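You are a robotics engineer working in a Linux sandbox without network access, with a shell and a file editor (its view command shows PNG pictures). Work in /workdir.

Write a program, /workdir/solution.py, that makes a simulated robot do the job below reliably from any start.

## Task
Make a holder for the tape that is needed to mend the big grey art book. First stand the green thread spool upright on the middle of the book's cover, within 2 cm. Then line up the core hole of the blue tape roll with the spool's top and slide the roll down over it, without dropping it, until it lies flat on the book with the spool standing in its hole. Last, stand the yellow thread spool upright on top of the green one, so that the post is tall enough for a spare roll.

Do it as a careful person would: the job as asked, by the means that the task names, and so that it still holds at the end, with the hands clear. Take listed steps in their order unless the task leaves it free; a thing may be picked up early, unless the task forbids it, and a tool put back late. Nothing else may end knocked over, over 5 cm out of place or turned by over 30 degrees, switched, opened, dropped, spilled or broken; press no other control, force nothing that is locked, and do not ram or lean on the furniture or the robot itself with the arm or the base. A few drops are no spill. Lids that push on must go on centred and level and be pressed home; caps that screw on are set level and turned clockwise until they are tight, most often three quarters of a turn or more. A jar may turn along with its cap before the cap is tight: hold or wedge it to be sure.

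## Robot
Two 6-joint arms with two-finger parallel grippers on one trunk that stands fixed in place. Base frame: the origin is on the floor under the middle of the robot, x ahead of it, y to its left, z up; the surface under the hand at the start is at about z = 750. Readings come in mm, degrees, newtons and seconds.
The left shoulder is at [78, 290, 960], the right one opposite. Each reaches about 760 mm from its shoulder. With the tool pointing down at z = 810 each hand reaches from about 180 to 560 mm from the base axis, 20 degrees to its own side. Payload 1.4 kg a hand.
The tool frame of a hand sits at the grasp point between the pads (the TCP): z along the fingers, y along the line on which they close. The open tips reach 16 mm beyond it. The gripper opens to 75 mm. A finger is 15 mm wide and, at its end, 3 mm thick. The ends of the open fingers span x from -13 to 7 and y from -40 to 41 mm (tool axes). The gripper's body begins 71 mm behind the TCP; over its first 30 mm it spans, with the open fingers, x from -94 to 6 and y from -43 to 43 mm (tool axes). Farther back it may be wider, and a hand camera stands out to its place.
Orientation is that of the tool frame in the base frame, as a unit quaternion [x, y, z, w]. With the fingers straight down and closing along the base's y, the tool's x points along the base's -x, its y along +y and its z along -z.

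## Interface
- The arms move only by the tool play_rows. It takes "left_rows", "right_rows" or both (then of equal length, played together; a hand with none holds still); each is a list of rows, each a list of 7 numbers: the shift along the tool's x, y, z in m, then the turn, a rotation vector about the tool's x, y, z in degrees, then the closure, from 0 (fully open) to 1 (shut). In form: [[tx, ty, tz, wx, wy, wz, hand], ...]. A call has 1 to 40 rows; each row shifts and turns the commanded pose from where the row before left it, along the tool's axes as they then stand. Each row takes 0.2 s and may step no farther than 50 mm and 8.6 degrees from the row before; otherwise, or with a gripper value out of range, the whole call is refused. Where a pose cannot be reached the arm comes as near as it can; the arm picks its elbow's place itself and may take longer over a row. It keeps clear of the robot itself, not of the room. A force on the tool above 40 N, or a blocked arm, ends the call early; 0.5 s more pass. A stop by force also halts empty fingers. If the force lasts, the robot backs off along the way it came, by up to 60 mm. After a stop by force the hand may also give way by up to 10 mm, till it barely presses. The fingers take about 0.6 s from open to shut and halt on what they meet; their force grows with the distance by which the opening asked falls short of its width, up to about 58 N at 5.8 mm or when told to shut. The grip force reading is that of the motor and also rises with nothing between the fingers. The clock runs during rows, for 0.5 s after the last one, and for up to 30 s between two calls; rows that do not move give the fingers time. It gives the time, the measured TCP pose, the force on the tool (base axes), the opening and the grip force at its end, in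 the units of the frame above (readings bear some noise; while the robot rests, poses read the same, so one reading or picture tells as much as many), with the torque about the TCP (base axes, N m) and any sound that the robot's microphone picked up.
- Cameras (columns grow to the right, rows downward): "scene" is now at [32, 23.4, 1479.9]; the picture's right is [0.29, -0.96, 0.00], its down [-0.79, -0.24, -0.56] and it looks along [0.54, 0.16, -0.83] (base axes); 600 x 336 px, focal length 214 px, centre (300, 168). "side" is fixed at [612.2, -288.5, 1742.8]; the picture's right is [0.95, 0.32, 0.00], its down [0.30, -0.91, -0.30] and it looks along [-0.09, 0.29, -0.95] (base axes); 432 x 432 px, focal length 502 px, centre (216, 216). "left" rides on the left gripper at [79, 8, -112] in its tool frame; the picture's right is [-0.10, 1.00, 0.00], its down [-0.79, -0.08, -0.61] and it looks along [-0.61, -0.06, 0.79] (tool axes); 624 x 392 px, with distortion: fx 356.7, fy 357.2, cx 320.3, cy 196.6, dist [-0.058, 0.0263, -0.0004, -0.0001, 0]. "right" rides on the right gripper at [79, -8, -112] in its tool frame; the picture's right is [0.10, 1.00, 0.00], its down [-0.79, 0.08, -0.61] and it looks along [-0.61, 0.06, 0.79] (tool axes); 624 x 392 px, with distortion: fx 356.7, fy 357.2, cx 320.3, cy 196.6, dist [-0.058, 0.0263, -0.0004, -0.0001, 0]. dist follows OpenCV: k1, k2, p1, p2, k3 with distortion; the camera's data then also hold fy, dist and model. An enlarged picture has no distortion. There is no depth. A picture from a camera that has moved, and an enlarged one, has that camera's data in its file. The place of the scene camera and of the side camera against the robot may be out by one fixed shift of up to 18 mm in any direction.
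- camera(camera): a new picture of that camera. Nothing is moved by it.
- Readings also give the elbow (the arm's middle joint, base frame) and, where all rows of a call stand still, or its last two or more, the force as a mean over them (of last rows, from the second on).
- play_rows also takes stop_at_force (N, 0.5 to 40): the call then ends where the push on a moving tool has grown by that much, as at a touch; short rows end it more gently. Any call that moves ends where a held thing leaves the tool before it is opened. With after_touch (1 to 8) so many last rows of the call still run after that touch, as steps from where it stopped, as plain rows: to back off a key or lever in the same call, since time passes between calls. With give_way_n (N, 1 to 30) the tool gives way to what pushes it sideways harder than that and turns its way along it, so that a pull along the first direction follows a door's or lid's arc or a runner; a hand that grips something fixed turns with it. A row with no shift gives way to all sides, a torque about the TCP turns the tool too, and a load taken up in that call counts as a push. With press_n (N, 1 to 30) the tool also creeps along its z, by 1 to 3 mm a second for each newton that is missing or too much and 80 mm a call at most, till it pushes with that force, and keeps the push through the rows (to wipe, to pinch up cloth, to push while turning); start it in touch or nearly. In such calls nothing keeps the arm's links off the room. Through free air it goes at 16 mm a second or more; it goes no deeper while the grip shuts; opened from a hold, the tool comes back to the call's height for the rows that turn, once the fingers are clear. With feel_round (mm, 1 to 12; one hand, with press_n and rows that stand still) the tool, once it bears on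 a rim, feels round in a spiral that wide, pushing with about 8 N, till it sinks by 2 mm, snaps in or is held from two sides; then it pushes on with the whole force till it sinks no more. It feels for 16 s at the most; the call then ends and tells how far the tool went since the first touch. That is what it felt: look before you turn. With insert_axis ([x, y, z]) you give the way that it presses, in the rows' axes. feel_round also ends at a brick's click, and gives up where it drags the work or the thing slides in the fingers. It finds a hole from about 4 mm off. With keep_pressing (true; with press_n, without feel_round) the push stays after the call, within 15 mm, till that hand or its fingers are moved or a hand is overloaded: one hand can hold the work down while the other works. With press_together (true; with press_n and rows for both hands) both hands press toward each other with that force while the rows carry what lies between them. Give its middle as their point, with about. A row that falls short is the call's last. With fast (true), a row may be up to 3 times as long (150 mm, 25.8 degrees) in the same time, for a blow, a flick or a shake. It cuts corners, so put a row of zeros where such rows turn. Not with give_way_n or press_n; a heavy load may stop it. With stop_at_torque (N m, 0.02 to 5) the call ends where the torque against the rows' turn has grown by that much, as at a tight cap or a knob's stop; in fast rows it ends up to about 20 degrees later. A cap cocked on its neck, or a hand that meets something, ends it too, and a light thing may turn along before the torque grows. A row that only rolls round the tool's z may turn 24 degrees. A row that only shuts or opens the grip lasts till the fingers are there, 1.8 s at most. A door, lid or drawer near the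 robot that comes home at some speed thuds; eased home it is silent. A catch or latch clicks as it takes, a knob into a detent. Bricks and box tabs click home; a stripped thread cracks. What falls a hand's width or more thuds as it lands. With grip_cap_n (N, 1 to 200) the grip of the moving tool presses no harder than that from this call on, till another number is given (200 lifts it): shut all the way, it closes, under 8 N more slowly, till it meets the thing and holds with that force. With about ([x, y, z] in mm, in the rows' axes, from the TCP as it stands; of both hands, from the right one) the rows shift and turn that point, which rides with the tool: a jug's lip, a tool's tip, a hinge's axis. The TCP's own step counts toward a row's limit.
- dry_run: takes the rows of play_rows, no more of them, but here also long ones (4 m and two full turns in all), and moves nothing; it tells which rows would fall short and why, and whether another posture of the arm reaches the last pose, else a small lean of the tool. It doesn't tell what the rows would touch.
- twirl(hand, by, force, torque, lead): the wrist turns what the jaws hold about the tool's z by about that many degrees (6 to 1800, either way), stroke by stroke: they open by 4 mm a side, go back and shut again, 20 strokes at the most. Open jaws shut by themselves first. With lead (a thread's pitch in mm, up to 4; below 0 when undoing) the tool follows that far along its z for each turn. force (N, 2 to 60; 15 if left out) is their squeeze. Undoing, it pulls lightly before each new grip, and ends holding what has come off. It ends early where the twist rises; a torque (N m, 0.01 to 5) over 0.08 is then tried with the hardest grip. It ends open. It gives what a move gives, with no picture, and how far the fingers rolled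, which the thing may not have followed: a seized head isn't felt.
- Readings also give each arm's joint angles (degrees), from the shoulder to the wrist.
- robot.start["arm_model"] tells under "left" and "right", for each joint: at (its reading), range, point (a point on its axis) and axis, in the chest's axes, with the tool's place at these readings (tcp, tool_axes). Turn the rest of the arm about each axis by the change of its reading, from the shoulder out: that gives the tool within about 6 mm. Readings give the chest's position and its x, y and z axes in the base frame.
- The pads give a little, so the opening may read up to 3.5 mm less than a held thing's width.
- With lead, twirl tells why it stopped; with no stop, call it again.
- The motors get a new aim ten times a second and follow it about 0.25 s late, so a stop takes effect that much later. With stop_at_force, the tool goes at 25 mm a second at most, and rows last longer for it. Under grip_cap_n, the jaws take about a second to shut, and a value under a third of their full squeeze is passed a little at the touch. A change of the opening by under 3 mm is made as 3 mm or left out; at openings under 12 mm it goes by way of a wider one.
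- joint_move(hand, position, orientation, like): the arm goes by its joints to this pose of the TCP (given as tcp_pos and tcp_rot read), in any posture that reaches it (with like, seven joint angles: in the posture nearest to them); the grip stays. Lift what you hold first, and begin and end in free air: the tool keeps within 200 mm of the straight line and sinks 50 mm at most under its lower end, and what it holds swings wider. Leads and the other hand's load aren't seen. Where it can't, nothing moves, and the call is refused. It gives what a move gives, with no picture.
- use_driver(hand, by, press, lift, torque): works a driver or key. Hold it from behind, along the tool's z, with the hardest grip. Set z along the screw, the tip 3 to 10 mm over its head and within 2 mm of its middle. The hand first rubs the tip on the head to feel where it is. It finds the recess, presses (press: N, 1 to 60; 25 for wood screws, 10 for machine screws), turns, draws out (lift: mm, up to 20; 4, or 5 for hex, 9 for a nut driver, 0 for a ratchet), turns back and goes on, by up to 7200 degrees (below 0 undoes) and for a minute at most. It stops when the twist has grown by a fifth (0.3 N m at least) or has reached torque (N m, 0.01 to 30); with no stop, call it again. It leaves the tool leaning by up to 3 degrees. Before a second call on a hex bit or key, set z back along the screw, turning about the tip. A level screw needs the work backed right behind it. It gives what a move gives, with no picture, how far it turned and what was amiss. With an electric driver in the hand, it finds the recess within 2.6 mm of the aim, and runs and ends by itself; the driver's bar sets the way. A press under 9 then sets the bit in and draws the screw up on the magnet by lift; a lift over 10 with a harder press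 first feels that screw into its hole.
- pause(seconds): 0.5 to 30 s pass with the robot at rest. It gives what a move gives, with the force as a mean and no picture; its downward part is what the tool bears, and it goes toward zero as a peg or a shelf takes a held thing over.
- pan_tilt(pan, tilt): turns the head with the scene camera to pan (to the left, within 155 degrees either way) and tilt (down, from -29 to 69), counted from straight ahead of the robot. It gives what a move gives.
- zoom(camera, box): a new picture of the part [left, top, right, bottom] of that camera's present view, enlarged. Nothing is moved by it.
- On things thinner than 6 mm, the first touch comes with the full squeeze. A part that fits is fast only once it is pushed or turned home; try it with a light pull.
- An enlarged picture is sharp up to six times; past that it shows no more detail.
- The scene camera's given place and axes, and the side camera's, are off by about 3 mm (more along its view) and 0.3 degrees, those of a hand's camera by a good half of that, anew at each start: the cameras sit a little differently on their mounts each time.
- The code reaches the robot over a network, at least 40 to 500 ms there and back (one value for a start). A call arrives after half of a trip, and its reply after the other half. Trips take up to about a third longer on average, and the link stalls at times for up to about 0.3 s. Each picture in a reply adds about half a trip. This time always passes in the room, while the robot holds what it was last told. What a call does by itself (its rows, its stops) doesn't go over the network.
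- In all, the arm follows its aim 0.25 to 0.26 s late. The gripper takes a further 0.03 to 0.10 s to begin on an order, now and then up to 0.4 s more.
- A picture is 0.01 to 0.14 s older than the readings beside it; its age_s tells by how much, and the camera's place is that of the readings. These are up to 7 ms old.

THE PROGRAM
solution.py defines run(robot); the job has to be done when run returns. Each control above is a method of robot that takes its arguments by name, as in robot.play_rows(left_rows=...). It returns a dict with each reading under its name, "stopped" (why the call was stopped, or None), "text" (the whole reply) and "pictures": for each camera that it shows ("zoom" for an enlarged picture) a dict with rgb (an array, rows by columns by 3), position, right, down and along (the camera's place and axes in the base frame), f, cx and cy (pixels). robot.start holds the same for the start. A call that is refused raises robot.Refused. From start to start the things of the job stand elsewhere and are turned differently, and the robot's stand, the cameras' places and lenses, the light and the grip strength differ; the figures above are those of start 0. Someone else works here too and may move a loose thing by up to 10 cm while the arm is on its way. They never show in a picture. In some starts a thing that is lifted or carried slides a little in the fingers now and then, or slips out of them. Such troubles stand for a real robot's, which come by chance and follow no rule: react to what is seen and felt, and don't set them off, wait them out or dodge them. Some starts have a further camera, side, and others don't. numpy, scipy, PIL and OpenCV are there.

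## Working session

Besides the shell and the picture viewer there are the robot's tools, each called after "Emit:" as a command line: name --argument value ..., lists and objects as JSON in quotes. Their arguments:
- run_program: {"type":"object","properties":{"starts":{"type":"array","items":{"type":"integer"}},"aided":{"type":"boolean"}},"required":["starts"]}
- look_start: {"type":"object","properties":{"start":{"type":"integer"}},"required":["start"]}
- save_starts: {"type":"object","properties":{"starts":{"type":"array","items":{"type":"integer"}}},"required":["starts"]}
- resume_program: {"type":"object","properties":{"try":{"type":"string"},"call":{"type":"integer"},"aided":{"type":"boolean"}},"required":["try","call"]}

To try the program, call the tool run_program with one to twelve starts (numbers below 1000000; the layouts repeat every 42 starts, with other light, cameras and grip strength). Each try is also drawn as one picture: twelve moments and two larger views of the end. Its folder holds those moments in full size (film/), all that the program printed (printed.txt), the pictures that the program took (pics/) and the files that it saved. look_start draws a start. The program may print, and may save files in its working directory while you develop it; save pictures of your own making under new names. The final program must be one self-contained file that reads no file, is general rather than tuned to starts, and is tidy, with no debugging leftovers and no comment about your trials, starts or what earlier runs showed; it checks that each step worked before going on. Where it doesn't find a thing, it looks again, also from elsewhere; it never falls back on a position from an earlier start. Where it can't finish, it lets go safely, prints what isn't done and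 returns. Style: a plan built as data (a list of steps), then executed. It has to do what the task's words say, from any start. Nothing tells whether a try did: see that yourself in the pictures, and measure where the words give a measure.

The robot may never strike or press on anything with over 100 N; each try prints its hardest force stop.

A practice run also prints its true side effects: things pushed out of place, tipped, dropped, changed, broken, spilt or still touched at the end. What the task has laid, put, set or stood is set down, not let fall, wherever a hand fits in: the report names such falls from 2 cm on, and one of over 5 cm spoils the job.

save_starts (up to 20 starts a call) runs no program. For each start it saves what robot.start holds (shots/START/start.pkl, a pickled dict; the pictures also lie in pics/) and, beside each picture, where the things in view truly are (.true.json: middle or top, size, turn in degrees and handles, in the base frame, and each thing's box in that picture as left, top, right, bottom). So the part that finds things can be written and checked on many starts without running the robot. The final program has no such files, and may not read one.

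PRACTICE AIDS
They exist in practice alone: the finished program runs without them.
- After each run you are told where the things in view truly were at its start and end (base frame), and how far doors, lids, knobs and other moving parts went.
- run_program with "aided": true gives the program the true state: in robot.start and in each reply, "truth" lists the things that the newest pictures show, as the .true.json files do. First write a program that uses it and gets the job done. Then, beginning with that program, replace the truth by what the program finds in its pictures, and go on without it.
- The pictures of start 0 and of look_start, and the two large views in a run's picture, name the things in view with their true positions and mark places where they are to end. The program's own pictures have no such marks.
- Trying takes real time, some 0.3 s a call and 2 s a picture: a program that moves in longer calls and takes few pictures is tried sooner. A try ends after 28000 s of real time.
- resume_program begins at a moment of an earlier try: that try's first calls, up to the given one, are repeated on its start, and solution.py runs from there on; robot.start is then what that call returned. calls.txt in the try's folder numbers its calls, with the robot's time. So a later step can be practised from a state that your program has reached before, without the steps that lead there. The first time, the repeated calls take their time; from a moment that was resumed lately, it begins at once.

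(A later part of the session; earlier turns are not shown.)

```bash
cd /workdir; ls src dev; wc -l src/*.py; cat dev/build.sh; cat dev/brief.sh
```

```text
dev:
a.py
base.py
bk.py
bk2.py
bk3.py
bk4.py
bk5.py
bk6.py
books.pkl
brief.sh
build.sh
crop.py
cs.py
debug.py
ed.py
exp1.py
exp2.py
exp3.py
exp4.py
exp5.py
final_v1.py
held.pkl
hl.py
hl2.py
hl3.py
hl4.py
hl5.py
jl.py
lay.py
list.py
o1.txt
o2.txt
p.sh
pic.py
prog.py
reach.py
s1.png
sc.py
sheet.png
sheet.py
show.py
src_bak_0230
t1.py
t10.py
t11.py
t12.py
t2.py
t3.py
t4.py
t5.py
t6.py
t7.py
t8.py
t9.py
td.py
vis.py
vis2.py
x_drop.py
x_probe.py
x_trunk.py
yaw.py

src:
a_head.py
b_vision.py
c_arm.py
d_survey.py
e_plan.py
f_skills.py
g_job.py
  105 src/a_head.py
  362 src/b_vision.py
  217 src/c_arm.py
  157 src/d_survey.py
  231 src/e_plan.py
  232 src/f_skills.py
  134 src/g_job.py
 1438 total
#!/bin/sh
cd /workdir; cat src/[a-z]_*.py > dev/prog.py
if [ "$1" = final ]; then cp dev/prog.py solution.py; else cat dev/prog.py dev/debug.py $1 > solution.py; fi
#!/bin/sh
# usage: brief.sh RUN
for d in /workdir/runs/$1_*; do n=${d##*start}; echo "== $n (layout $((n%42)))"; grep -E "SETBACK|!!|TAKE|PULL|Error|Not done" $d/dbg.txt | sed -e 's/ hold (.*//' -e 's/the hand camera does not find/NOFIND/' -e "s/hand out of reach, approached as far as the arm can//" | cut -c1-170; done
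```

```bash
cd /workdir; for f in src/a*.py src/b*.py; do echo "#### $f"; cat $f; done
```

```text
#### src/a_head.py
"""Builds a tape holder on the art book: green spool, tape roll over it, yellow spool on top.

The head camera surveys the table, the hand cameras guide each grasp and each placing, and a
thing that no single arm can both take and place is passed on by way of a free spot on the table.
Lengths are in mm and angles in degrees, in the robot's base frame.
"""
import copy
from collections import namedtuple
from contextlib import suppress

import cv2
import numpy as np
from scipy.ndimage import gaussian_filter1d
from scipy.optimize import least_squares
from scipy.spatial.transform import Rotation

UP = np.array([0.0, 0.0, 1.0])
LEVEL = np.array([1.0, 1.0, 0.0])
TABLE_Z = 750.0
BOOK_SIZE = np.array([260.0, 300.0, 36.0])
SPOOL_R, SPOOL_H, THREAD_R, THREAD_H, FLANGE_H = 16.8, 54.0, 15.6, 41.0, 5.0
ROLL_R, ROLL_H, CORE_R, HOLE_R = 56.0, 25.0, 41.2, 38.0
HEIGHT = {"green": SPOOL_H, "yellow": SPOOL_H, "tape": ROLL_H}
RADIUS = {"green": SPOOL_R, "yellow": SPOOL_R, "tape": ROLL_R}
LABEL = {"green": "green spool", "yellow": "yellow spool", "tape": "tape roll"}

Thing = namedtuple("Thing", "name centre axis")
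Pose = namedtuple("Pose", "position rotation")


class Setback(Exception):
    """An attempt did not go as planned; the table has to be looked at again."""


# ---------------------------------------------------------------- geometry

def unit(v):
    return v / np.maximum(np.linalg.norm(v, axis=-1, keepdims=True), 1e-9)


def level_length(v):
    return np.hypot(v[..., 0], v[..., 1])


def bearing(v):
    return np.degrees(np.arctan2(v[..., 1], v[..., 0]))


def angle_between(a, b):
    return np.degrees(np.arccos(np.clip(unit(a) @ unit(b), -1, 1)))


def ramp(value, low, high):
    return np.clip((value - low) / (high - low), 0, 1)


def turn(axis, degrees):
    """Rotation matrices about "x", "y" or "z", one for each angle."""
    vectors = np.multiply.outer(np.radians(degrees), np.eye(3)["xyz".index(axis)])
    return Rotation.from_rotvec(vectors.reshape(-1, 3)).as_matrix().reshape(np.shape(degrees) + (3, 3))


def swing(source, target):
    """The shortest rotation that takes one direction to another."""
    normal = np.cross(source, target)
    normal = unit(normal) if np.linalg.norm(normal) > 1e-9 else np.array([0.0, 1.0, 0.0])
    return Rotation.from_rotvec(normal * angle_between(source, target), degrees=True).as_matrix()


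def grid(centre, across, up, step=4.0):
    """Places around centre, within across sideways and up in height."""
    side = np.arange(-(across // step), across // step + 1) * step
    height = np.arange(-(up // step), up // step + 1) * step
    return centre + np.stack(np.meshgrid(side, side, height), -1).reshape(-1, 3)


def is_upright(thing, within=8.0):
    return abs(thing.axis[2]) > np.cos(np.radians(within))


def end_of(thing, side):
    """The middle of a thing's upper (1) or lower (-1) end."""
    return thing.centre + side * np.sign(thing.axis[2]) * thing.axis * HEIGHT[thing.name] / 2


def resting_on(name, place):
    """The thing as it stands upright, or lies flat, with the middle of its foot at place."""
    return Thing(name, place + UP * HEIGHT[name] / 2, UP)


def distance_to_thing(thing, points):
    offset = points - thing.centre
    along = offset @ thing.axis
    across = np.sqrt(np.maximum(np.sum(offset ** 2, -1) - along ** 2, 0))
    beyond = np.stack([across - RADIUS[thing.name], np.abs(along) - HEIGHT[thing.name] / 2], -1)
    return np.linalg.norm(np.maximum(beyond, 0), axis=-1) + np.minimum(beyond.max(-1), 0)


def distance_to_book(book, points):
    """The book's pose is the middle of its cover and its yaw: (x, y, z, yaw)."""
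    local = (points - book[:3]) @ turn("z", book[3])
    beyond = np.concatenate([np.abs(local[..., :2]) - BOOK_SIZE[:2] / 2, local[..., 2:]], -1)
    return np.linalg.norm(np.maximum(beyond, 0), axis=-1) + np.minimum(beyond.max(-1), 0)


#### src/b_vision.py
# ---------------------------------------------------------------- vision

FAINT_EDGE = 0.012


def chroma(rgb):
    log = np.log(np.maximum(rgb, 0) + 4)
    return np.stack([log[..., 0] - log[..., 1], log[..., 2] - log[..., 1]], -1)


def colour_match(rgb, name):
    """How well colours fit a thing's colour, from 0 to 1."""
    a, b = np.moveaxis(chroma(rgb), -1, 0)
    if name == "tape":
        return ramp(b - a, 0.2, 0.55)
    if name == "green":
        return ramp(-b, 0.5, 0.85) * ramp(-a - 0.3 * b, 0.1, 0.25)
    return ramp(-b, 0.8, 1.1) * ramp(a, 0.25, 0.4) * ramp(-a - 0.55 * b, -0.05, 0.1)


class View:
    """A picture with its camera's geometry."""

    def __init__(self, picture):
        self.rgb = picture["rgb"].astype(np.float32)
        self.origin = np.array(picture["position"], float)
        self.axes = np.array([picture[k] for k in ("right", "down", "along")], float)
        self.focal = np.array([picture["f"], picture.get("fy", picture["f"])], float)
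        self.centre = np.array([picture["cx"], picture["cy"]], float) - 0.5
        self.size = np.array(self.rgb.shape[1::-1])
        if "dist" in picture:
            self.rgb = cv2.undistort(self.rgb, self.matrix(), np.array(picture["dist"], float))
        self.smooth = cv2.GaussianBlur(self.rgb, (0, 0), 0.8)
        self.hidden = np.zeros(self.rgb.shape[:2], np.uint8)

    def rotate(self, rotation, pivot):
        self.origin = pivot + rotation @ (self.origin - pivot)
        self.axes = self.axes @ rotation.T

    def matrix(self):
        return np.array([[self.focal[0], 0, self.centre[0]], [0, self.focal[1], self.centre[1]], [0, 0, 1]])

    def project(self, points):
        local = (np.asarray(points, float) - self.origin) @ self.axes.T
        return self.centre + self.focal * local[..., :2] / np.maximum(local[..., 2:], 1.0)

    def hide(self, points):
        """Leaves out of later fits whatever lies behind the body that the points span."""
        hull = cv2.convexHull(np.rint(self.project(points)).astype(np.int32))
        cv2.fillConvexPoly(self.hidden, hull, 1)
        cv2.polylines(self.hidden, [hull], True, 1, 7)

    def cells(self, pixels):
        column, row = np.moveaxis(np.clip(np.rint(pixels), 0, self.size - 1).astype(int), -1, 0)
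        return row, column

    def shows(self, pixels, border=2):
        inside = np.all((pixels >= border) & (pixels <= self.size - 1 - border), -1)
        return inside & (self.hidden[self.cells(pixels)] == 0)

    def sample(self, pixels):
        flat = np.clip(pixels, -1e4, 1e4).reshape(-1, pixels.shape[-2], 2).astype(np.float32)
        out = cv2.remap(self.smooth, flat, None, cv2.INTER_LINEAR, borderMode=cv2.BORDER_REPLICATE)
        return out.reshape(pixels.shape[:-1] + (3,))


def outline(name, centre, axis, eye):
    """Visible edges of a spool or the roll, seen from eye, in the thing's own axes.

    Gives points on the edges, the edges' directions, points just beside them on the thing's
    side, and which of the edges border its colour.
    """
    half = HEIGHT[name] / 2
    rise = (eye - centre) @ axis
    distance = max(np.linalg.norm(eye - centre - rise * axis), 1e-3)
    facing = lambda r: np.degrees(np.arccos(min(r / distance, 1)))
    edges = []

    def arc(r, z, start, stop, count, dr=0.0, dz=0.0, colour=True):
        out, along, _ = np.moveaxis(turn("z", np.linspace(start, stop, count)), -1, 0)
        edges.append((r * out + z * UP, along, (r + dr) * out + (z + dz) * UP, np.full(count, colour)))

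    def flanks(r, low, high, count, colour=True):
        heights = np.linspace(low, high, count)[:, None] * UP
        for out in turn("z", [facing(r), -facing(r)])[..., 0]:
            edges.append((r * out + heights, np.tile(UP, (count, 1)), (r - 1) * out + heights, np.full(count, colour)))

    if name == "tape":
        phi = facing(ROLL_R)
        flanks(ROLL_R, 3 - half, half - 3, 4)
        for side in (1, -1):
            if side * rise > half + 0.03 * distance:
                arc(ROLL_R, side * half, phi, 360 - phi, 30, dr=-1)
                arc(CORE_R, side * half, 0, 360, 44, dr=1)
                arc(ROLL_R, side * half, -0.9 * phi, 0.9 * phi, 20, dz=-side, colour=False)
            else:
                arc(ROLL_R, side * half, -phi, phi, 30, dz=-side)
    else:
        end, flange, phi = THREAD_H / 2, half - FLANGE_H, 0.7 * facing(SPOOL_R)
        slope = lambda side: (side * rise - flange) / distance
        shown = lambda side: min(end, flange - 7 * slope(side)) - 2
        flanks(THREAD_R, -max(shown(-1), 0), max(shown(1), 0), 16)
        for side in (1, -1):
            flanks(SPOOL_R, side * (flange + 1), side * (half - 1), 4, colour=False)
            overhung = slope(side) * (SPOOL_R - THREAD_R) > flange - end
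            arc(*((SPOOL_R, side * flange) if overhung else (THREAD_R, side * end)), -phi, phi, 14, dz=-side)
            if side * rise > half + 0.08 * distance:
                arc(SPOOL_R, side * half, 0, 360, 28, dr=-1, colour=False)
            else:
                middle = 180 if side * rise > half else 0
                arc(SPOOL_R, side * half, middle - phi, middle + phi, 12, dz=-side, colour=False)
    return [np.concatenate(part) for part in zip(*edges)]


def own_axes(centre, axis, eye):
    toward = unit(eye - centre - ((eye - centre) @ axis) * axis)
    return np.array([toward, np.cross(axis, toward), axis])


def edge_normals(view, points, beside, along):
    """Pixels of edge points, and unit vectors across the edge that lead away from beside."""
    pixels = view.project(points)
    tangent = unit(view.project(points + along) - pixels)
    normal = tangent[:, ::-1] * [1, -1]
    away = np.sum((pixels - view.project(beside)) * normal, -1)
    return pixels, normal * np.where(away < 0, -1, 1)[:, None]


def find_edges(view, pixels, normal, reach, name=None, coloured=None):
    """Offset along each normal to the best edge within reach, and that edge's strength."""
    steps = np.arange(-reach - 3, reach + 3.01, 0.5)
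    line = pixels[:, None] + steps[:, None] * normal[:, None]
    across = normal[:, None, ::-1] * [1, -1]
    profile = sum(view.sample(line + k * across) for k in (-1.5, 0, 1.5)) / 3
    strength = np.linalg.norm(np.gradient(profile, axis=1), axis=-1) / (profile.mean(-1) + 60)
    if name:
        match, brightness = colour_match(profile, name), profile.mean(-1) + 4
        match *= ramp(brightness / (match * brightness + 1).max(1, keepdims=True), 0.4, 0.7)
        match = gaussian_filter1d(match, 1, axis=1)
        gate = np.clip(np.roll(match, 5, 1) - 0.8 * np.roll(match, -5, 1), 0, 1)
        gated = np.sqrt(strength * 0.1) * gate
        strength = np.where(coloured[:, None], gated, strength)
    score = strength * view.shows(line) * (np.abs(steps) <= reach) * np.exp(-0.5 * (steps / reach) ** 2)
    best = np.clip(score.argmax(1), 1, len(steps) - 2)
    rows = np.arange(len(best))
    before, peak, after = (strength[rows, best + k] for k in (-1, 0, 1))
    shift = np.clip(0.5 * (before - after) / np.minimum(before - 2 * peak + after, -1e-9), -1, 1)
    return steps[best] + 0.5 * shift, peak * (score[rows, best] > 0)


def robust(misses, soft):
    """Misses for a least-squares fit, those far beyond soft counting for little."""
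    return np.sign(misses) * soft * np.sqrt(np.log1p((misses / soft) ** 2))


def trace(view, thing, reach):
    """Looks for edges near a thing's outline.

    Gives the outline's points in the thing's axes, which of them border its colour, their pixels
    and normals, and the offsets and strengths of the edges.
    """
    name, centre, axis = thing
    local, along, beside, coloured = outline(name, centre, axis, view.origin)
    frame = own_axes(centre, axis, view.origin)
    pixels, normal = edge_normals(view, centre + local @ frame, centre + beside @ frame, along @ frame)
    return local, coloured, pixels, normal, *find_edges(view, pixels, normal, reach, name, coloured)


def agreement(view, thing):
    """The share of a thing's whole outline that lies closely on edges; a finer measure than a fit's share."""
    *_, offset, strength = trace(view, thing, 3)
    return np.mean((strength > FAINT_EDGE) & (np.abs(offset) < 1.2))


def fit_thing(view, guess, axis_slack, slack=np.inf):
    """Fits a spool or the roll to a picture's edges, starting from a rough pose.

    The slacks tell how far the axis and the middle (by x, y, z) may be from the guess.
    Gives the thing and the share of its visible outline that was found.
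    """
    name, centre, prior = guess
    sideways = own_axes(centre, prior, view.origin)[:2]
    state = np.append(centre, [0.0, 0.0])
    axis_of = lambda s: unit(prior + s[3:] @ sideways)
    scale = view.focal[0] / np.linalg.norm(centre - view.origin)
    share = 0.0
    for millimetres in (9, 6, 4, 2.5, 1.5, 1):
        reach = max(millimetres * scale, 2)
        local, coloured, pixels, normal, offset, strength = trace(view, Thing(name, state[:3], axis_of(state)), reach)
        found = (strength > FAINT_EDGE) & view.shows(pixels) & (coloured | (millimetres < 5))
        if found.sum() < 6:
            return guess, 0.0
        target = pixels + offset[:, None] * normal
        weight = np.where(coloured, 1.0, 0.8) * np.minimum(strength / 0.07, 1)

        def misses(s):
            moved = view.project(s[:3] + local @ own_axes(s[:3], axis_of(s), view.origin))
            return np.sum((moved - target) * normal, -1)

        def residuals(s):
            edges = robust(misses(s)[found], max(0.2 * reach, 0.5)) * weight[found]
            priors = np.append(s[3:] / np.radians(axis_slack), (s[:3] - guess.centre) / slack)
            return np.append(edges, priors * max(1.5, 0.5 * reach))

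        state = least_squares(residuals, state, x_scale=[1, 1, 1, 0.02, 0.02], max_nfev=12).x
        seen = coloured & view.shows(pixels)
        close = np.abs(misses(state)) < max(1.2, 0.7 * scale)
        share = np.sum(found & seen & close) / max(seen.sum(), 0.7 * coloured.sum())
    return Thing(name, state[:3], axis_of(state)), share


def colour_probes(name):
    """Points in a thing's own axes that should show its colour, and points that should not."""
    def rings(radii, heights, degrees):
        phi = np.radians(degrees)
        return [(r * np.cos(p), r * np.sin(p), z) for r in radii for z in heights for p in phi]

    if name == "tape":
        near, around = np.linspace(-70, 70, 7), np.arange(0, 360, 24)
        inside = rings((44, 53), [12.5], around) + rings([56], (-9, 0), near)
        outside = rings([36], [12.5], around) + rings([63], [12.5], np.arange(95, 270, 21))
        outside += rings([58], [-17], near)
    else:
        inside = rings([THREAD_R], (-18, -7, 4, 14, 18), (-58, -25, 0, 25, 58))
        outside = rings((19, 22), (-16, 0, 16), (-85, 85)) + rings([SPOOL_R], (-26, 25), (-40, -15, 15, 40))
        outside += rings([6], [27], (0, 120, 240))
    return np.array(inside), np.array(outside)


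def search_thing(view, name, centres, axes, keep=4):
    """Of the given places and axes, the few distinct ones where the picture best shows the thing."""
    match = colour_match(view.smooth, name)

    def read(points):
        pixels = view.project(points)
        shown = view.shows(pixels, 0)
        return np.sum(match[view.cells(pixels)] * shown, 1) / np.maximum(shown.sum(1), 0.35 * points.shape[1])

    inside, outside = colour_probes(name)
    scores, poses = [], []
    for axis in axes:
        offset = view.origin - centres
        toward = unit(offset - (offset @ axis)[:, None] * axis)
        frames = np.stack([toward, np.cross(axis, toward), np.broadcast_to(axis, toward.shape)], 1)
        likely = read(centres[:, None] + inside[::-6] @ frames) > 0.3
        places, frames = centres[likely], frames[likely]
        scores.append(read(places[:, None] + inside @ frames) - read(places[:, None] + outside @ frames))
        poses.append(np.hstack([places, frames[:, 2]]))
    scores, poses = np.concatenate(scores), np.concatenate(poses)
    best = []
    while len(best) < keep and len(scores) and scores.max() > 0.3:
        pose = poses[scores.argmax()]
        best.append(Thing(name, pose[:3], pose[3:]))
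        apart = np.linalg.norm(np.cross(poses[:, :3] - pose[:3], unit(pose[:3] - view.origin)), axis=1) > 14
        apart |= np.abs(poses[:, 3:] @ pose[3:]) < 0.7
        scores, poses = scores[apart], poses[apart]
    return best


def find_thing(view, name, centres, axes, axis_slack, height_slack=np.inf):
    """The best fit among the given places and axes and the share of its outline, or (None, 0)."""
    slack = np.array([np.inf, np.inf, height_slack])
    fits = [fit_thing(view, guess, axis_slack, slack) for guess in search_thing(view, name, centres, axes, 3)]
    return max(fits, key=lambda fit: fit[1], default=(None, 0.0))


MAP_STEP = 4.0
MAP = np.stack(np.meshgrid(np.arange(100, 1000, MAP_STEP), np.arange(-700, 700, MAP_STEP), indexing="ij"), -1)


def steepness(image):
    return np.linalg.norm(np.concatenate(np.gradient(image, axis=(0, 1)), -1), axis=-1)


def map_view(view, z):
    """The picture laid on the level plane at z: its colours, their roughness, and where it is seen."""
    pixels = view.project(np.dstack([MAP, np.full(MAP.shape[:2], z)]))
    colours = view.sample(pixels)
    return colours, steepness(np.log(colours + 10)), view.shows(pixels)


def search_book(view, keep=8):
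    """The few poses (x, y, z, yaw) of the cover that best hold a grey, printed patch."""
    z = TABLE_Z + BOOK_SIZE[2]
    colours, rough, seen = map_view(view, z)
    tint = chroma(colours) @ [-1, 1]
    ground = cv2.morphologyEx(colours.mean(-1), cv2.MORPH_OPEN, np.ones((9, 9)))
    grey = ramp(tint - np.median(tint[seen]), 0.04, 0.14) * (tint < 0.2)
    grey *= ramp(ground / np.percentile(ground[seen], 75), 1.02, 0.9)
    cover = (grey * ramp(cv2.blur(rough, (7, 7)), 0.03, 0.09) * seen).astype(np.float32)
    span = np.arange(-60, 61) * MAP_STEP
    offsets = np.stack(np.meshgrid(span, span, indexing="ij"), -1)
    yaws = np.arange(0, 180, 5)
    scores = []
    for yaw in yaws:
        beyond = np.max(np.abs(offsets @ turn("z", yaw)[:2, :2]) - BOOK_SIZE[:2] / 2, -1)
        inside, band = beyond < 0, (beyond >= 0) & (beyond < 30)
        scores.append(cv2.filter2D(cover, -1, inside / inside.sum() - 0.6 * band / band.sum()))
    scores, poses = np.array(scores), []
    while len(poses) < keep and scores.max() > 0.15:
        k, i, j = np.unravel_index(scores.argmax(), scores.shape)
        poses.append(np.array([*MAP[i, j], z, yaws[k], scores.max()]))
        alike = np.abs((yaws - yaws[k] + 90) % 180 - 90) < 50
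        scores[alike, max(i - 25, 0):i + 26, max(j - 25, 0):j + 26] = 0
    return poses


def align_book(view, pose):
    """Shifts and turns a rough pose of the book onto long straight edges, grey within and warmer outside."""
    shifts = np.arange(-44.0, 45.0)
    local, directions, sides = book_edges(pose, view.origin)
    lines = local[:, None] + shifts[:, None] * np.abs(np.cross(directions, UP))[:, None]
    outward = np.where(sides[::6, None] < 2, 1, -1)
    best = []
    for yaw in pose[3] + np.arange(-9, 9.1, 1.0):
        colours = np.log(view.sample(view.project(pose[:3] + lines @ turn("z", yaw).T)) + 10)
        slopes = np.median(np.gradient(colours, axis=1).reshape(-1, 6, len(shifts), 3), 1)
        sharp = gaussian_filter1d(np.sqrt(np.linalg.norm(slopes, axis=-1)), 1.5, axis=1)
        warmer = np.clip(gaussian_filter1d(slopes @ [7, 0, -7], 4, axis=1) * outward, -0.1, 0.1)
        along_x, along_y = ((sharp + warmer)[sides[::6] % 2 == k].sum(0) for k in (0, 1))
        shift = turn("z", yaw) @ [shifts[along_x.argmax()], shifts[along_y.argmax()], 0]
        best.append((along_x.max() + along_y.max(), *(pose[:3] + shift), yaw))
    return np.array(max(best)[1:])


def book_edges(pose, eye):
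    """Points on the book's visible level edges, their directions and their side's number."""
    eye = (eye - pose[:3]) @ turn("z", pose[3])
    points, directions, sides = [], [], []
    for side in range(4):
        out, along = turn("z", 90 * side).T[:2]
        line = (out + np.linspace(-0.9, 0.9, 18)[:, None] * along) * BOOK_SIZE / 2
        for z in (0, -BOOK_SIZE[2]) if (eye - line[0]) @ out > 0.06 * eye[2] else (0,):
            points.append(line + z * UP)
            directions.append(np.tile(along, (len(line), 1)))
            sides.append(np.full(len(line), side))
    return np.concatenate(points), np.concatenate(directions), np.concatenate(sides)


def fit_book(view, pose, height_slack=6.0):
    """Fits the book to a picture's edges. Gives its pose and the share found of each side."""
    pose, height = np.array(pose[:4], float), pose[2]
    scale = view.focal[0] / np.linalg.norm(pose[:3] - view.origin)
    for millimetres in (8, 6, 4, 2.5, 2):
        reach = max(millimetres * scale, 2)
        local, directions, sides = book_edges(pose, view.origin)
        placed = lambda s: s[:3] + local @ turn("z", s[3]).T
        pixels, normal = edge_normals(view, placed(pose), pose[:3], directions @ turn("z", pose[3]).T)
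        offset, strength = find_edges(view, pixels, normal, reach)
        found = (strength > 0.008) & view.shows(pixels)
        target = pixels + offset[:, None] * normal
        misses = lambda s: np.sum((view.project(placed(s)) - target) * normal, -1)
        soft = max(0.2 * reach, 0.5)

        def residuals(s):
            return np.append(robust(misses(s)[found], soft), 3 * soft * (s[2] - height) / height_slack)

        pose = least_squares(residuals, pose, max_nfev=12).x
    good = found & (np.abs(misses(pose)) < 1.0)
    return pose, np.array([good[sides == side].mean() for side in range(4)])
```

```bash
cd /workdir; for f in src/c*.py src/d*.py; do echo "#### $f"; cat $f; done
```

```text
#### src/c_arm.py
# ---------------------------------------------------------------- arms

SHOULDER = {"left": np.array([60.0, 300.0, 960.0]), "right": np.array([60.0, -300.0, 960.0])}
FINGERS_DOWN = np.diag([-1.0, 1.0, -1.0])
FULL_OPENING = 75.0
FULL_STRETCH = 507.0

Posture = namedtuple("Posture", "stretch droop room")


def posture(side, pose):
    """An arm's stretch in a pose, its upper arm's angle from upright and the least room left in its joints."""
    wrist = pose.position - 166.6 * pose.rotation[..., 2] - 44 * pose.rotation[..., 0] - SHOULDER[side]
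    local = turn("z", -bearing(wrist)) @ pose.rotation
    pitch = np.arctan2(local[..., 0, 2], -local[..., 2, 2])
    sway = np.degrees(np.arcsin(np.clip(local[..., 1, 2], -1, 1)))
    out = level_length(wrist) - 20 - 73.8 * np.sin(pitch)
    rise = wrist[..., 2] + 73.8 * np.cos(pitch)
    stretch, upper, lower = np.hypot(out, rise), 264.0, 252.2
    elbow = np.arccos(np.clip((stretch ** 2 - upper ** 2 - lower ** 2) / (2 * upper * lower), -1, 1))
    droop = np.arctan2(out, rise) - np.arctan2(lower * np.sin(elbow), upper + lower * np.cos(elbow))
    bend = 166.2 - np.degrees(pitch + droop + elbow)
    unrolled = turn("y", -np.degrees(pitch)) @ turn("x", sway) @ FINGERS_DOWN
    roll = bearing((unrolled.swapaxes(-1, -2) @ local)[..., 0])
    room = np.min([88 - np.abs(bend), 88 - np.abs(sway), 118 - np.abs(roll), (out - 60) / 3], 0)
    return Posture(stretch, np.degrees(droop), room)


def shifted(pose, back=0.0, up=0.0):
    """The pose drawn back along the fingers and raised."""
    return Pose(pose.position - back * pose.rotation[..., 2] + up * UP, pose.rotation)


def in_tool(pose, thing):
    return Thing(thing.name, (thing.centre - pose.position) @ pose.rotation, thing.axis @ pose.rotation)


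def in_room(pose, hold):
    return Thing(hold.name, pose.position + pose.rotation @ hold.centre, pose.rotation @ hold.axis)


def aligned(pose, hold, thing):
    """The pose, turned as little as may be, in which the hold coincides with the thing."""
    axis = pose.rotation @ hold.axis
    rotation = swing(axis, thing.axis * np.sign(axis @ thing.axis)) @ pose.rotation
    return Pose(thing.centre - rotation @ hold.centre, rotation)


class Arm:
    """One arm with its gripper and its hand camera.

    The hand is turned by a few degrees against its reading. That lean is measured on the things
    that it sees, and all poses that go in and out of this class are corrected for it.
    """

    def __init__(self, robot, side):
        self.robot, self.side = robot, side
        self.lean = np.eye(3)
        self.bias = np.zeros(3)
        self.closure = 0.0
        self.hold = None
        self.astray = False
        self.failed_poses = []
        self.read(robot.start)
        self.aim = self.reading

    def read(self, reply):
        rotation = Rotation.from_quat(reply[self.side + "_tcp_rot"]).as_matrix()
        self.reading = Pose(np.array(reply[self.side + "_tcp_pos"], float), rotation)
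        self.width = reply[self.side + "_grip_width"]

    def heading(self, position):
        return turn("z", bearing(position - SHOULDER[self.side]))

    def levelling(self, position):
        """The rotation from the read to the true hand, for the hand at this position."""
        heading = self.heading(position)
        return heading @ self.lean @ heading.swapaxes(-1, -2)

    def as_true(self, pose):
        return Pose(pose.position, self.levelling(pose.position) @ pose.rotation)

    def as_read(self, pose):
        return Pose(pose.position, self.levelling(pose.position).swapaxes(-1, -2) @ pose.rotation)

    @property
    def pose(self):
        return self.as_true(self.reading)

    def line(self, start, end, step):
        """Poses on the straight way from start to end, bent round the shoulder, the hand turning with the arm."""
        first, last = (self.heading(pose.position).T @ pose.rotation for pose in (start, end))
        twist = Rotation.from_matrix(first.T @ last).as_rotvec(degrees=True)
        fine = np.linspace(0, 1, 201)
        way = start.position + fine[:, None] * (end.position - start.position) - SHOULDER[self.side]
        radii = level_length(way)
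        way[:, :2] *= np.maximum(min(radii[0], radii[-1], 330) / radii, 1)[:, None]
        turned = np.abs(np.diff(np.unwrap(bearing(way), period=360))) + np.linalg.norm(twist) / 200
        moved = np.linalg.norm(np.diff(way, axis=0), axis=1)
        rows = np.append(0, np.cumsum(np.maximum(turned / 7, moved / step) + 1e-6))
        shares = np.interp(np.linspace(0, rows[-1], int(rows[-1]) + 2)[1:], rows, fine)
        positions = SHOULDER[self.side] + np.stack([np.interp(shares, fine, part) for part in way.T], -1)
        twists = Rotation.from_rotvec(shares[:, None] * twist, degrees=True).as_matrix()
        return Pose(positions, self.heading(positions) @ first @ twists)

    def within_reach(self, pose):
        """The read pose, drawn toward the shoulder as far as it takes to keep the elbow bent."""
        for _ in range(3):
            beyond = max(posture(self.side, pose).stretch - FULL_STRETCH, 0)
            pose = Pose(pose.position - beyond * self.heading(pose.position)[:, 0], pose.rotation)
        return pose

    def play(self, aims):
        """Plays one row for each aim. Gives why the arm was stopped, or None."""
        for first in range(0, len(aims), 40):
            rows, start = [], self.aim
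            for aim in aims[first:first + 40]:
                shift = (aim.position - self.aim.position) @ self.aim.rotation / 1000
                twist = Rotation.from_matrix(self.aim.rotation.T @ aim.rotation).as_rotvec(degrees=True)
                rows.append([*shift.tolist(), *twist.tolist(), self.closure])
                self.aim = aim
            try:
                reply = self.robot.play_rows(**{self.side + "_rows": rows})
            except self.robot.Refused as refusal:
                self.aim = start
                return str(refusal)
            self.read(reply)
            if reply["stopped"] or any("out of reach" in key for key in reply):
                self.aim, self.astray = self.reading, True
                far_short = np.linalg.norm(aims[-1].position - self.reading.position) > 25
                return reply["stopped"] or ("it does not reach so far" if far_short else None)
        return None

    def move(self, *poses, step=40.0):
        """Moves through the poses in straight lines."""
        aims, start = [], self.aim
        for pose in poses:
            end = self.within_reach(self.as_read(pose))
            aims += [Pose(*aim) for aim in zip(*self.line(start, end, step))]
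            start = end
        stopped = self.play(aims)
        if stopped:
            raise Setback(f"the {self.side} arm was stopped: {stopped}")

    def approach(self, pose, step=15.0):
        """Moves a short way, allowing for how far the soft arm trails its aim.

        The arm sags while its shoulder rises, so in that case it comes from above and nearer.
        """
        trail = self.aim.position - self.reading.position
        position = pose.position + np.clip(trail, [-8, -8, -8], [8, 8, 0])
        if posture(self.side, self.as_read(pose)).droop < posture(self.side, self.reading).droop - 0.4:
            nearer = pose.position + self.heading(position) @ [-9, 0, 28]
            self.move(shifted(self.as_true(self.aim), up=26), Pose(nearer, pose.rotation), step=step)
            position = pose.position + self.heading(position) @ [2, 0, -2]
        position[2] = min(position[2], self.aim.position[2] + max(pose.position[2] - self.reading.position[2], 0))
        self.move(Pose(position, pose.rotation), step=step)

    def nudge(self, position):
        self.approach(Pose(position, self.as_true(self.aim).rotation), step=10)

    def grip(self, opening):
        self.closure = float(np.clip(1 - opening / FULL_OPENING, 0, 1))
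        self.play([self.aim] * 2)

    def is_empty(self):
        return self.width < 8

    def view(self):
        """A picture from the hand camera, with its place corrected for the lean."""
        view = View(self.robot.camera(camera=self.side)["pictures"][self.side])
        view.rotate(self.levelling(self.reading.position), self.reading.position)
        return view

    def learn_lean(self, view, thing):
        """Levels the hand's frame on a thing that stands upright; gives the thing in that frame."""
        fix, pivot = swing(thing.axis, UP), self.reading.position
        heading = self.heading(pivot)
        self.lean = heading.T @ fix @ heading @ self.lean
        view.rotate(fix, pivot)
        return Thing(thing.name, pivot + fix @ (thing.centre - pivot), UP)

    def learn_yaw(self, first, second):
        """Turns the hand's frame so that two sightings of one thing agree; each is the hand's and the thing's place."""
        way = (second[0] - first[0]) * LEVEL
        seeming = (way - second[1] + first[1]) * LEVEL
        error = np.clip((bearing(way) - bearing(seeming) + 180) % 360 - 180, -7, 7)
        self.lean = turn("z", error * ramp(level_length(way), 20, 90)) @ self.lean

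    def learn_bias(self, by_head, by_hand):
        """Notes how the hand's frame is shifted against the head's, from a thing that both have seen."""
        bias = by_hand.centre - by_head.centre
        if level_length(bias) > 38:
            raise Setback(f"the {LABEL[by_head.name]} has been moved")
        self.bias = bias

    def rest_pose(self):
        outward = np.sign(SHOULDER[self.side][1])
        return Pose(np.array([200, 520 * outward, 1000.0]), turn("z", 50 * outward) @ turn("y", -10) @ FINGERS_DOWN)

    def is_resting(self):
        return np.linalg.norm(self.aim.position - self.rest_pose().position) < 20

    def rest(self):
        """Goes up and out to the side, clear of the table and of the head camera's view."""
        if self.is_resting():
            return
        now, rest = self.as_true(self.aim), self.rest_pose()
        with suppress(Setback):
            self.move(shifted(now, up=max(930 - now.position[2], 0)), rest)
        if self.astray:
            with suppress(self.robot.Refused):
                position, orientation = rest.position.tolist(), Rotation.from_matrix(rest.rotation).as_quat().tolist()
                self.read(self.robot.joint_move(hand=self.side, position=position, orientation=orientation))
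                self.aim, self.astray = rest, False


#### src/d_survey.py
# ---------------------------------------------------------------- the table, as the head sees it

LOOK_AT = [(540, 0), (480, 400), (480, -400), (300, 0), (780, 0)]
LYING_AXES = list(turn("z", np.arange(0, 180, 20))[..., 0])
LEANING_AXES = [rotation @ turn("y", tilt)[:, 2] for tilt in (18, 36) for rotation in turn("z", np.arange(0, 360, 45))]


class Table:
    """Where the book and the loose things are, and where the table is bare."""

    def __init__(self, robot):
        self.robot = robot
        self.book = None
        self.things = {}
        self.bare = np.zeros(MAP.shape[:2])
        self.camera = None
        self.facing = None

    def face(self, spot):
        if spot != self.facing:
            way = np.array([*spot, TABLE_Z]) - self.robot.start["pictures"]["scene"]["position"]
            tilt = np.degrees(np.arctan2(-way[2], level_length(way)))
            self.robot.pan_tilt(pan=float(bearing(way)), tilt=float(min(tilt, 66)))
            self.camera, self.facing = View(self.robot.camera(camera="scene")["pictures"]["scene"]), spot

    def zoom(self, point, radius):
        """An enlarged picture from the head that shows the given radius round a point."""
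        size = self.camera.size
        half = self.camera.focal[0] * radius / np.linalg.norm(point - self.camera.origin) * size / size[1]
        half = np.clip(half, size / 12, size / 2)
        middle = np.clip(self.camera.project(point), half, size - half)
        reply = self.robot.zoom(camera="scene", box=[*(middle - half).tolist(), *(middle + half).tolist()])
        return View(reply["pictures"]["zoom"])

    @property
    def floor(self):
        """The table's height as the head camera sees it."""
        return self.book[2] - BOOK_SIZE[2]

    def surface(self, places):
        """The places, set on the table or on the book."""
        top = places * LEVEL + self.book[2] * UP
        return top - np.multiply.outer(distance_to_book(self.book, top) > 0, BOOK_SIZE[2] * UP)

    def find_book(self, wide, radii, least_share):
        def best_fit(view, guesses):
            fits = [(*fit_book(view, align_book(view, guess)), guess[4]) for guess in guesses]
            return max(fits, key=lambda fit: fit[1].mean() + 0.5 * fit[2])[:2]

        guesses = search_book(wide)
        if guesses:
            middle = best_fit(wide, guesses)[0][:3]
            for radius in radii:
                near = [guess for guess in guesses if level_length(guess[:3] - middle) < 120]
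                pose, sides = best_fit(self.zoom(middle, radius), near or guesses)
                if sides.mean() > least_share:
                    return pose
        return None

    def find(self, wide, name, standing_only=False, by_head=True):
        """Looks for a thing, first as it should stand, then as it may have fallen. Gives it and its share."""
        places = self.surface(np.pad(MAP.reshape(-1, 2), ((0, 0), (0, 1))))
        ways = [(places + UP * HEIGHT[name] / 2, [UP], 1)]
        if name == "yellow" and "green" in self.things:
            ways.insert(0, (grid(self.things["green"].centre + UP * SPOOL_H, 16, 0), [UP], 1))
        if not standing_only:
            height, axes = (26, LEANING_AXES) if name == "tape" else (SPOOL_R, LYING_AXES)
            ways.append((places + UP * height, axes, 10))
        best = (None, 0.0)
        for centres, axes, slack in ways:
            for guess in search_thing(wide, name, centres, axes, 1 if standing_only else 3):
                near = centres[np.linalg.norm(centres - guess.centre, axis=1) < 80]
                view = self.zoom(guess.centre, 70) if by_head else wide
                fit = find_thing(view, name, near, axes, slack, slack)
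                best = max(best, fit, key=lambda fit: fit[1])
                if best[1] > 0.75:
                    return best
        return best

    def missing(self):
        """The things that are yet to be found; they are looked for once the book gives the table's height."""
        return [name for name in HEIGHT if name not in self.things and self.book is not None]

    def find_missing(self, wide, by_head=True):
        for name in self.missing():
            thing, share = self.find(wide, name, by_head=by_head)
            if share > 0.5:
                self.things[name] = thing

    def refresh(self):
        """Follows what the head, past the arm, plainly sees in a new place. Tells whether there was any."""
        self.face(LOOK_AT[0])
        wide, moved = self.zoom(np.array([*LOOK_AT[0], TABLE_Z]), 350), False
        if np.sort(fit_book(wide, self.book, 0.5)[1])[-3:].mean() < 0.6:
            book = self.find_book(wide, (330,), 0.6)
            if book is not None and level_length(book[:3] - self.book[:3]) > 8:
                self.book, moved = book, True
        for name, known in list(self.things.items()):
            if not search_thing(wide, name, grid(known.centre, 8, 0), [known.axis], 1):
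                thing, share = self.find(wide, name, standing_only=True)
                if share > 0.75 and np.linalg.norm(thing.centre - known.centre) > 12:
                    self.things[name], moved = thing, True
        return moved

    def survey(self):
        """Finds the book and the things anew, turning the head further while any is missing."""
        self.book, self.things = None, {}
        for looks, spot in enumerate(2 * LOOK_AT):
            self.face(spot)
            wide = self.zoom(np.array([*spot, TABLE_Z]), 350)
            if spot == LOOK_AT[0]:
                ahead = wide
            if self.book is None:
                self.book = self.find_book(wide, (230, 330), 0.68 - 0.015 * looks)
            self.find_missing(wide)
            if len(self.things) == len(HEIGHT):
                break
        if self.book is not None:
            self.map_bare(ahead)

    def map_bare(self, view):
        """Marks the plain stretch of table that the book lies on, with the room round each place."""
        colours, rough, seen = map_view(view, self.floor)
        shadows = steepness(cv2.GaussianBlur(np.log(colours + 10), (0, 0), 2))
        plain = seen & (rough - shadows < 0.035) & (steepness(cv2.GaussianBlur(chroma(colours), (0, 0), 1)) < 0.017)
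        places = np.dstack([MAP, np.full(seen.shape, self.floor)])
        sights = unit(view.origin - places)
        for thing in self.things.values():
            nearest = places + sights * np.sum((thing.centre - places) * sights, -1, keepdims=True)
            plain |= seen & (distance_to_thing(thing, nearest) < 22)
        from_book = distance_to_book(self.book, places)
        core = cv2.erode(plain.astype(np.uint8), np.ones((3, 3)))
        _, labels = cv2.connectedComponents(core, connectivity=4)
        from_things = [level_length(places - thing.centre) for thing in self.things.values()]
        near = np.min(from_things + [from_book + 20], 0) < 90
        counts = np.bincount(labels[near & (core > 0) & (from_book > 0)], minlength=2)
        table = cv2.dilate((labels == max(counts.argmax(), 1)).astype(np.uint8), np.ones((3, 3))) | (from_book < 14)
        table = cv2.morphologyEx(table, cv2.MORPH_CLOSE, np.ones((4, 4)))
        self.bare = cv2.distanceTransform(table, cv2.DIST_L2, 5) * MAP_STEP

    def without(self, name):
        """The table as it would be with one thing gone."""
        table = copy.copy(self)
        table.things = {other: thing for other, thing in self.things.items() if other != name}
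        return table

    def room_at(self, points):
        """The radius of bare table round each point."""
        cells = np.clip(np.rint((points[..., :2] - MAP[0, 0]) / MAP_STEP), 0, np.array(self.bare.shape) - 1).astype(int)
        return self.bare[cells[..., 0], cells[..., 1]]

    def clearance(self, points, ignore=None):
        """Distances from points to the book and to the loose things."""
        others = [distance_to_thing(thing, points) for name, thing in self.things.items() if name != ignore]
        return np.min([distance_to_book(self.book, points)] + others, 0)
```

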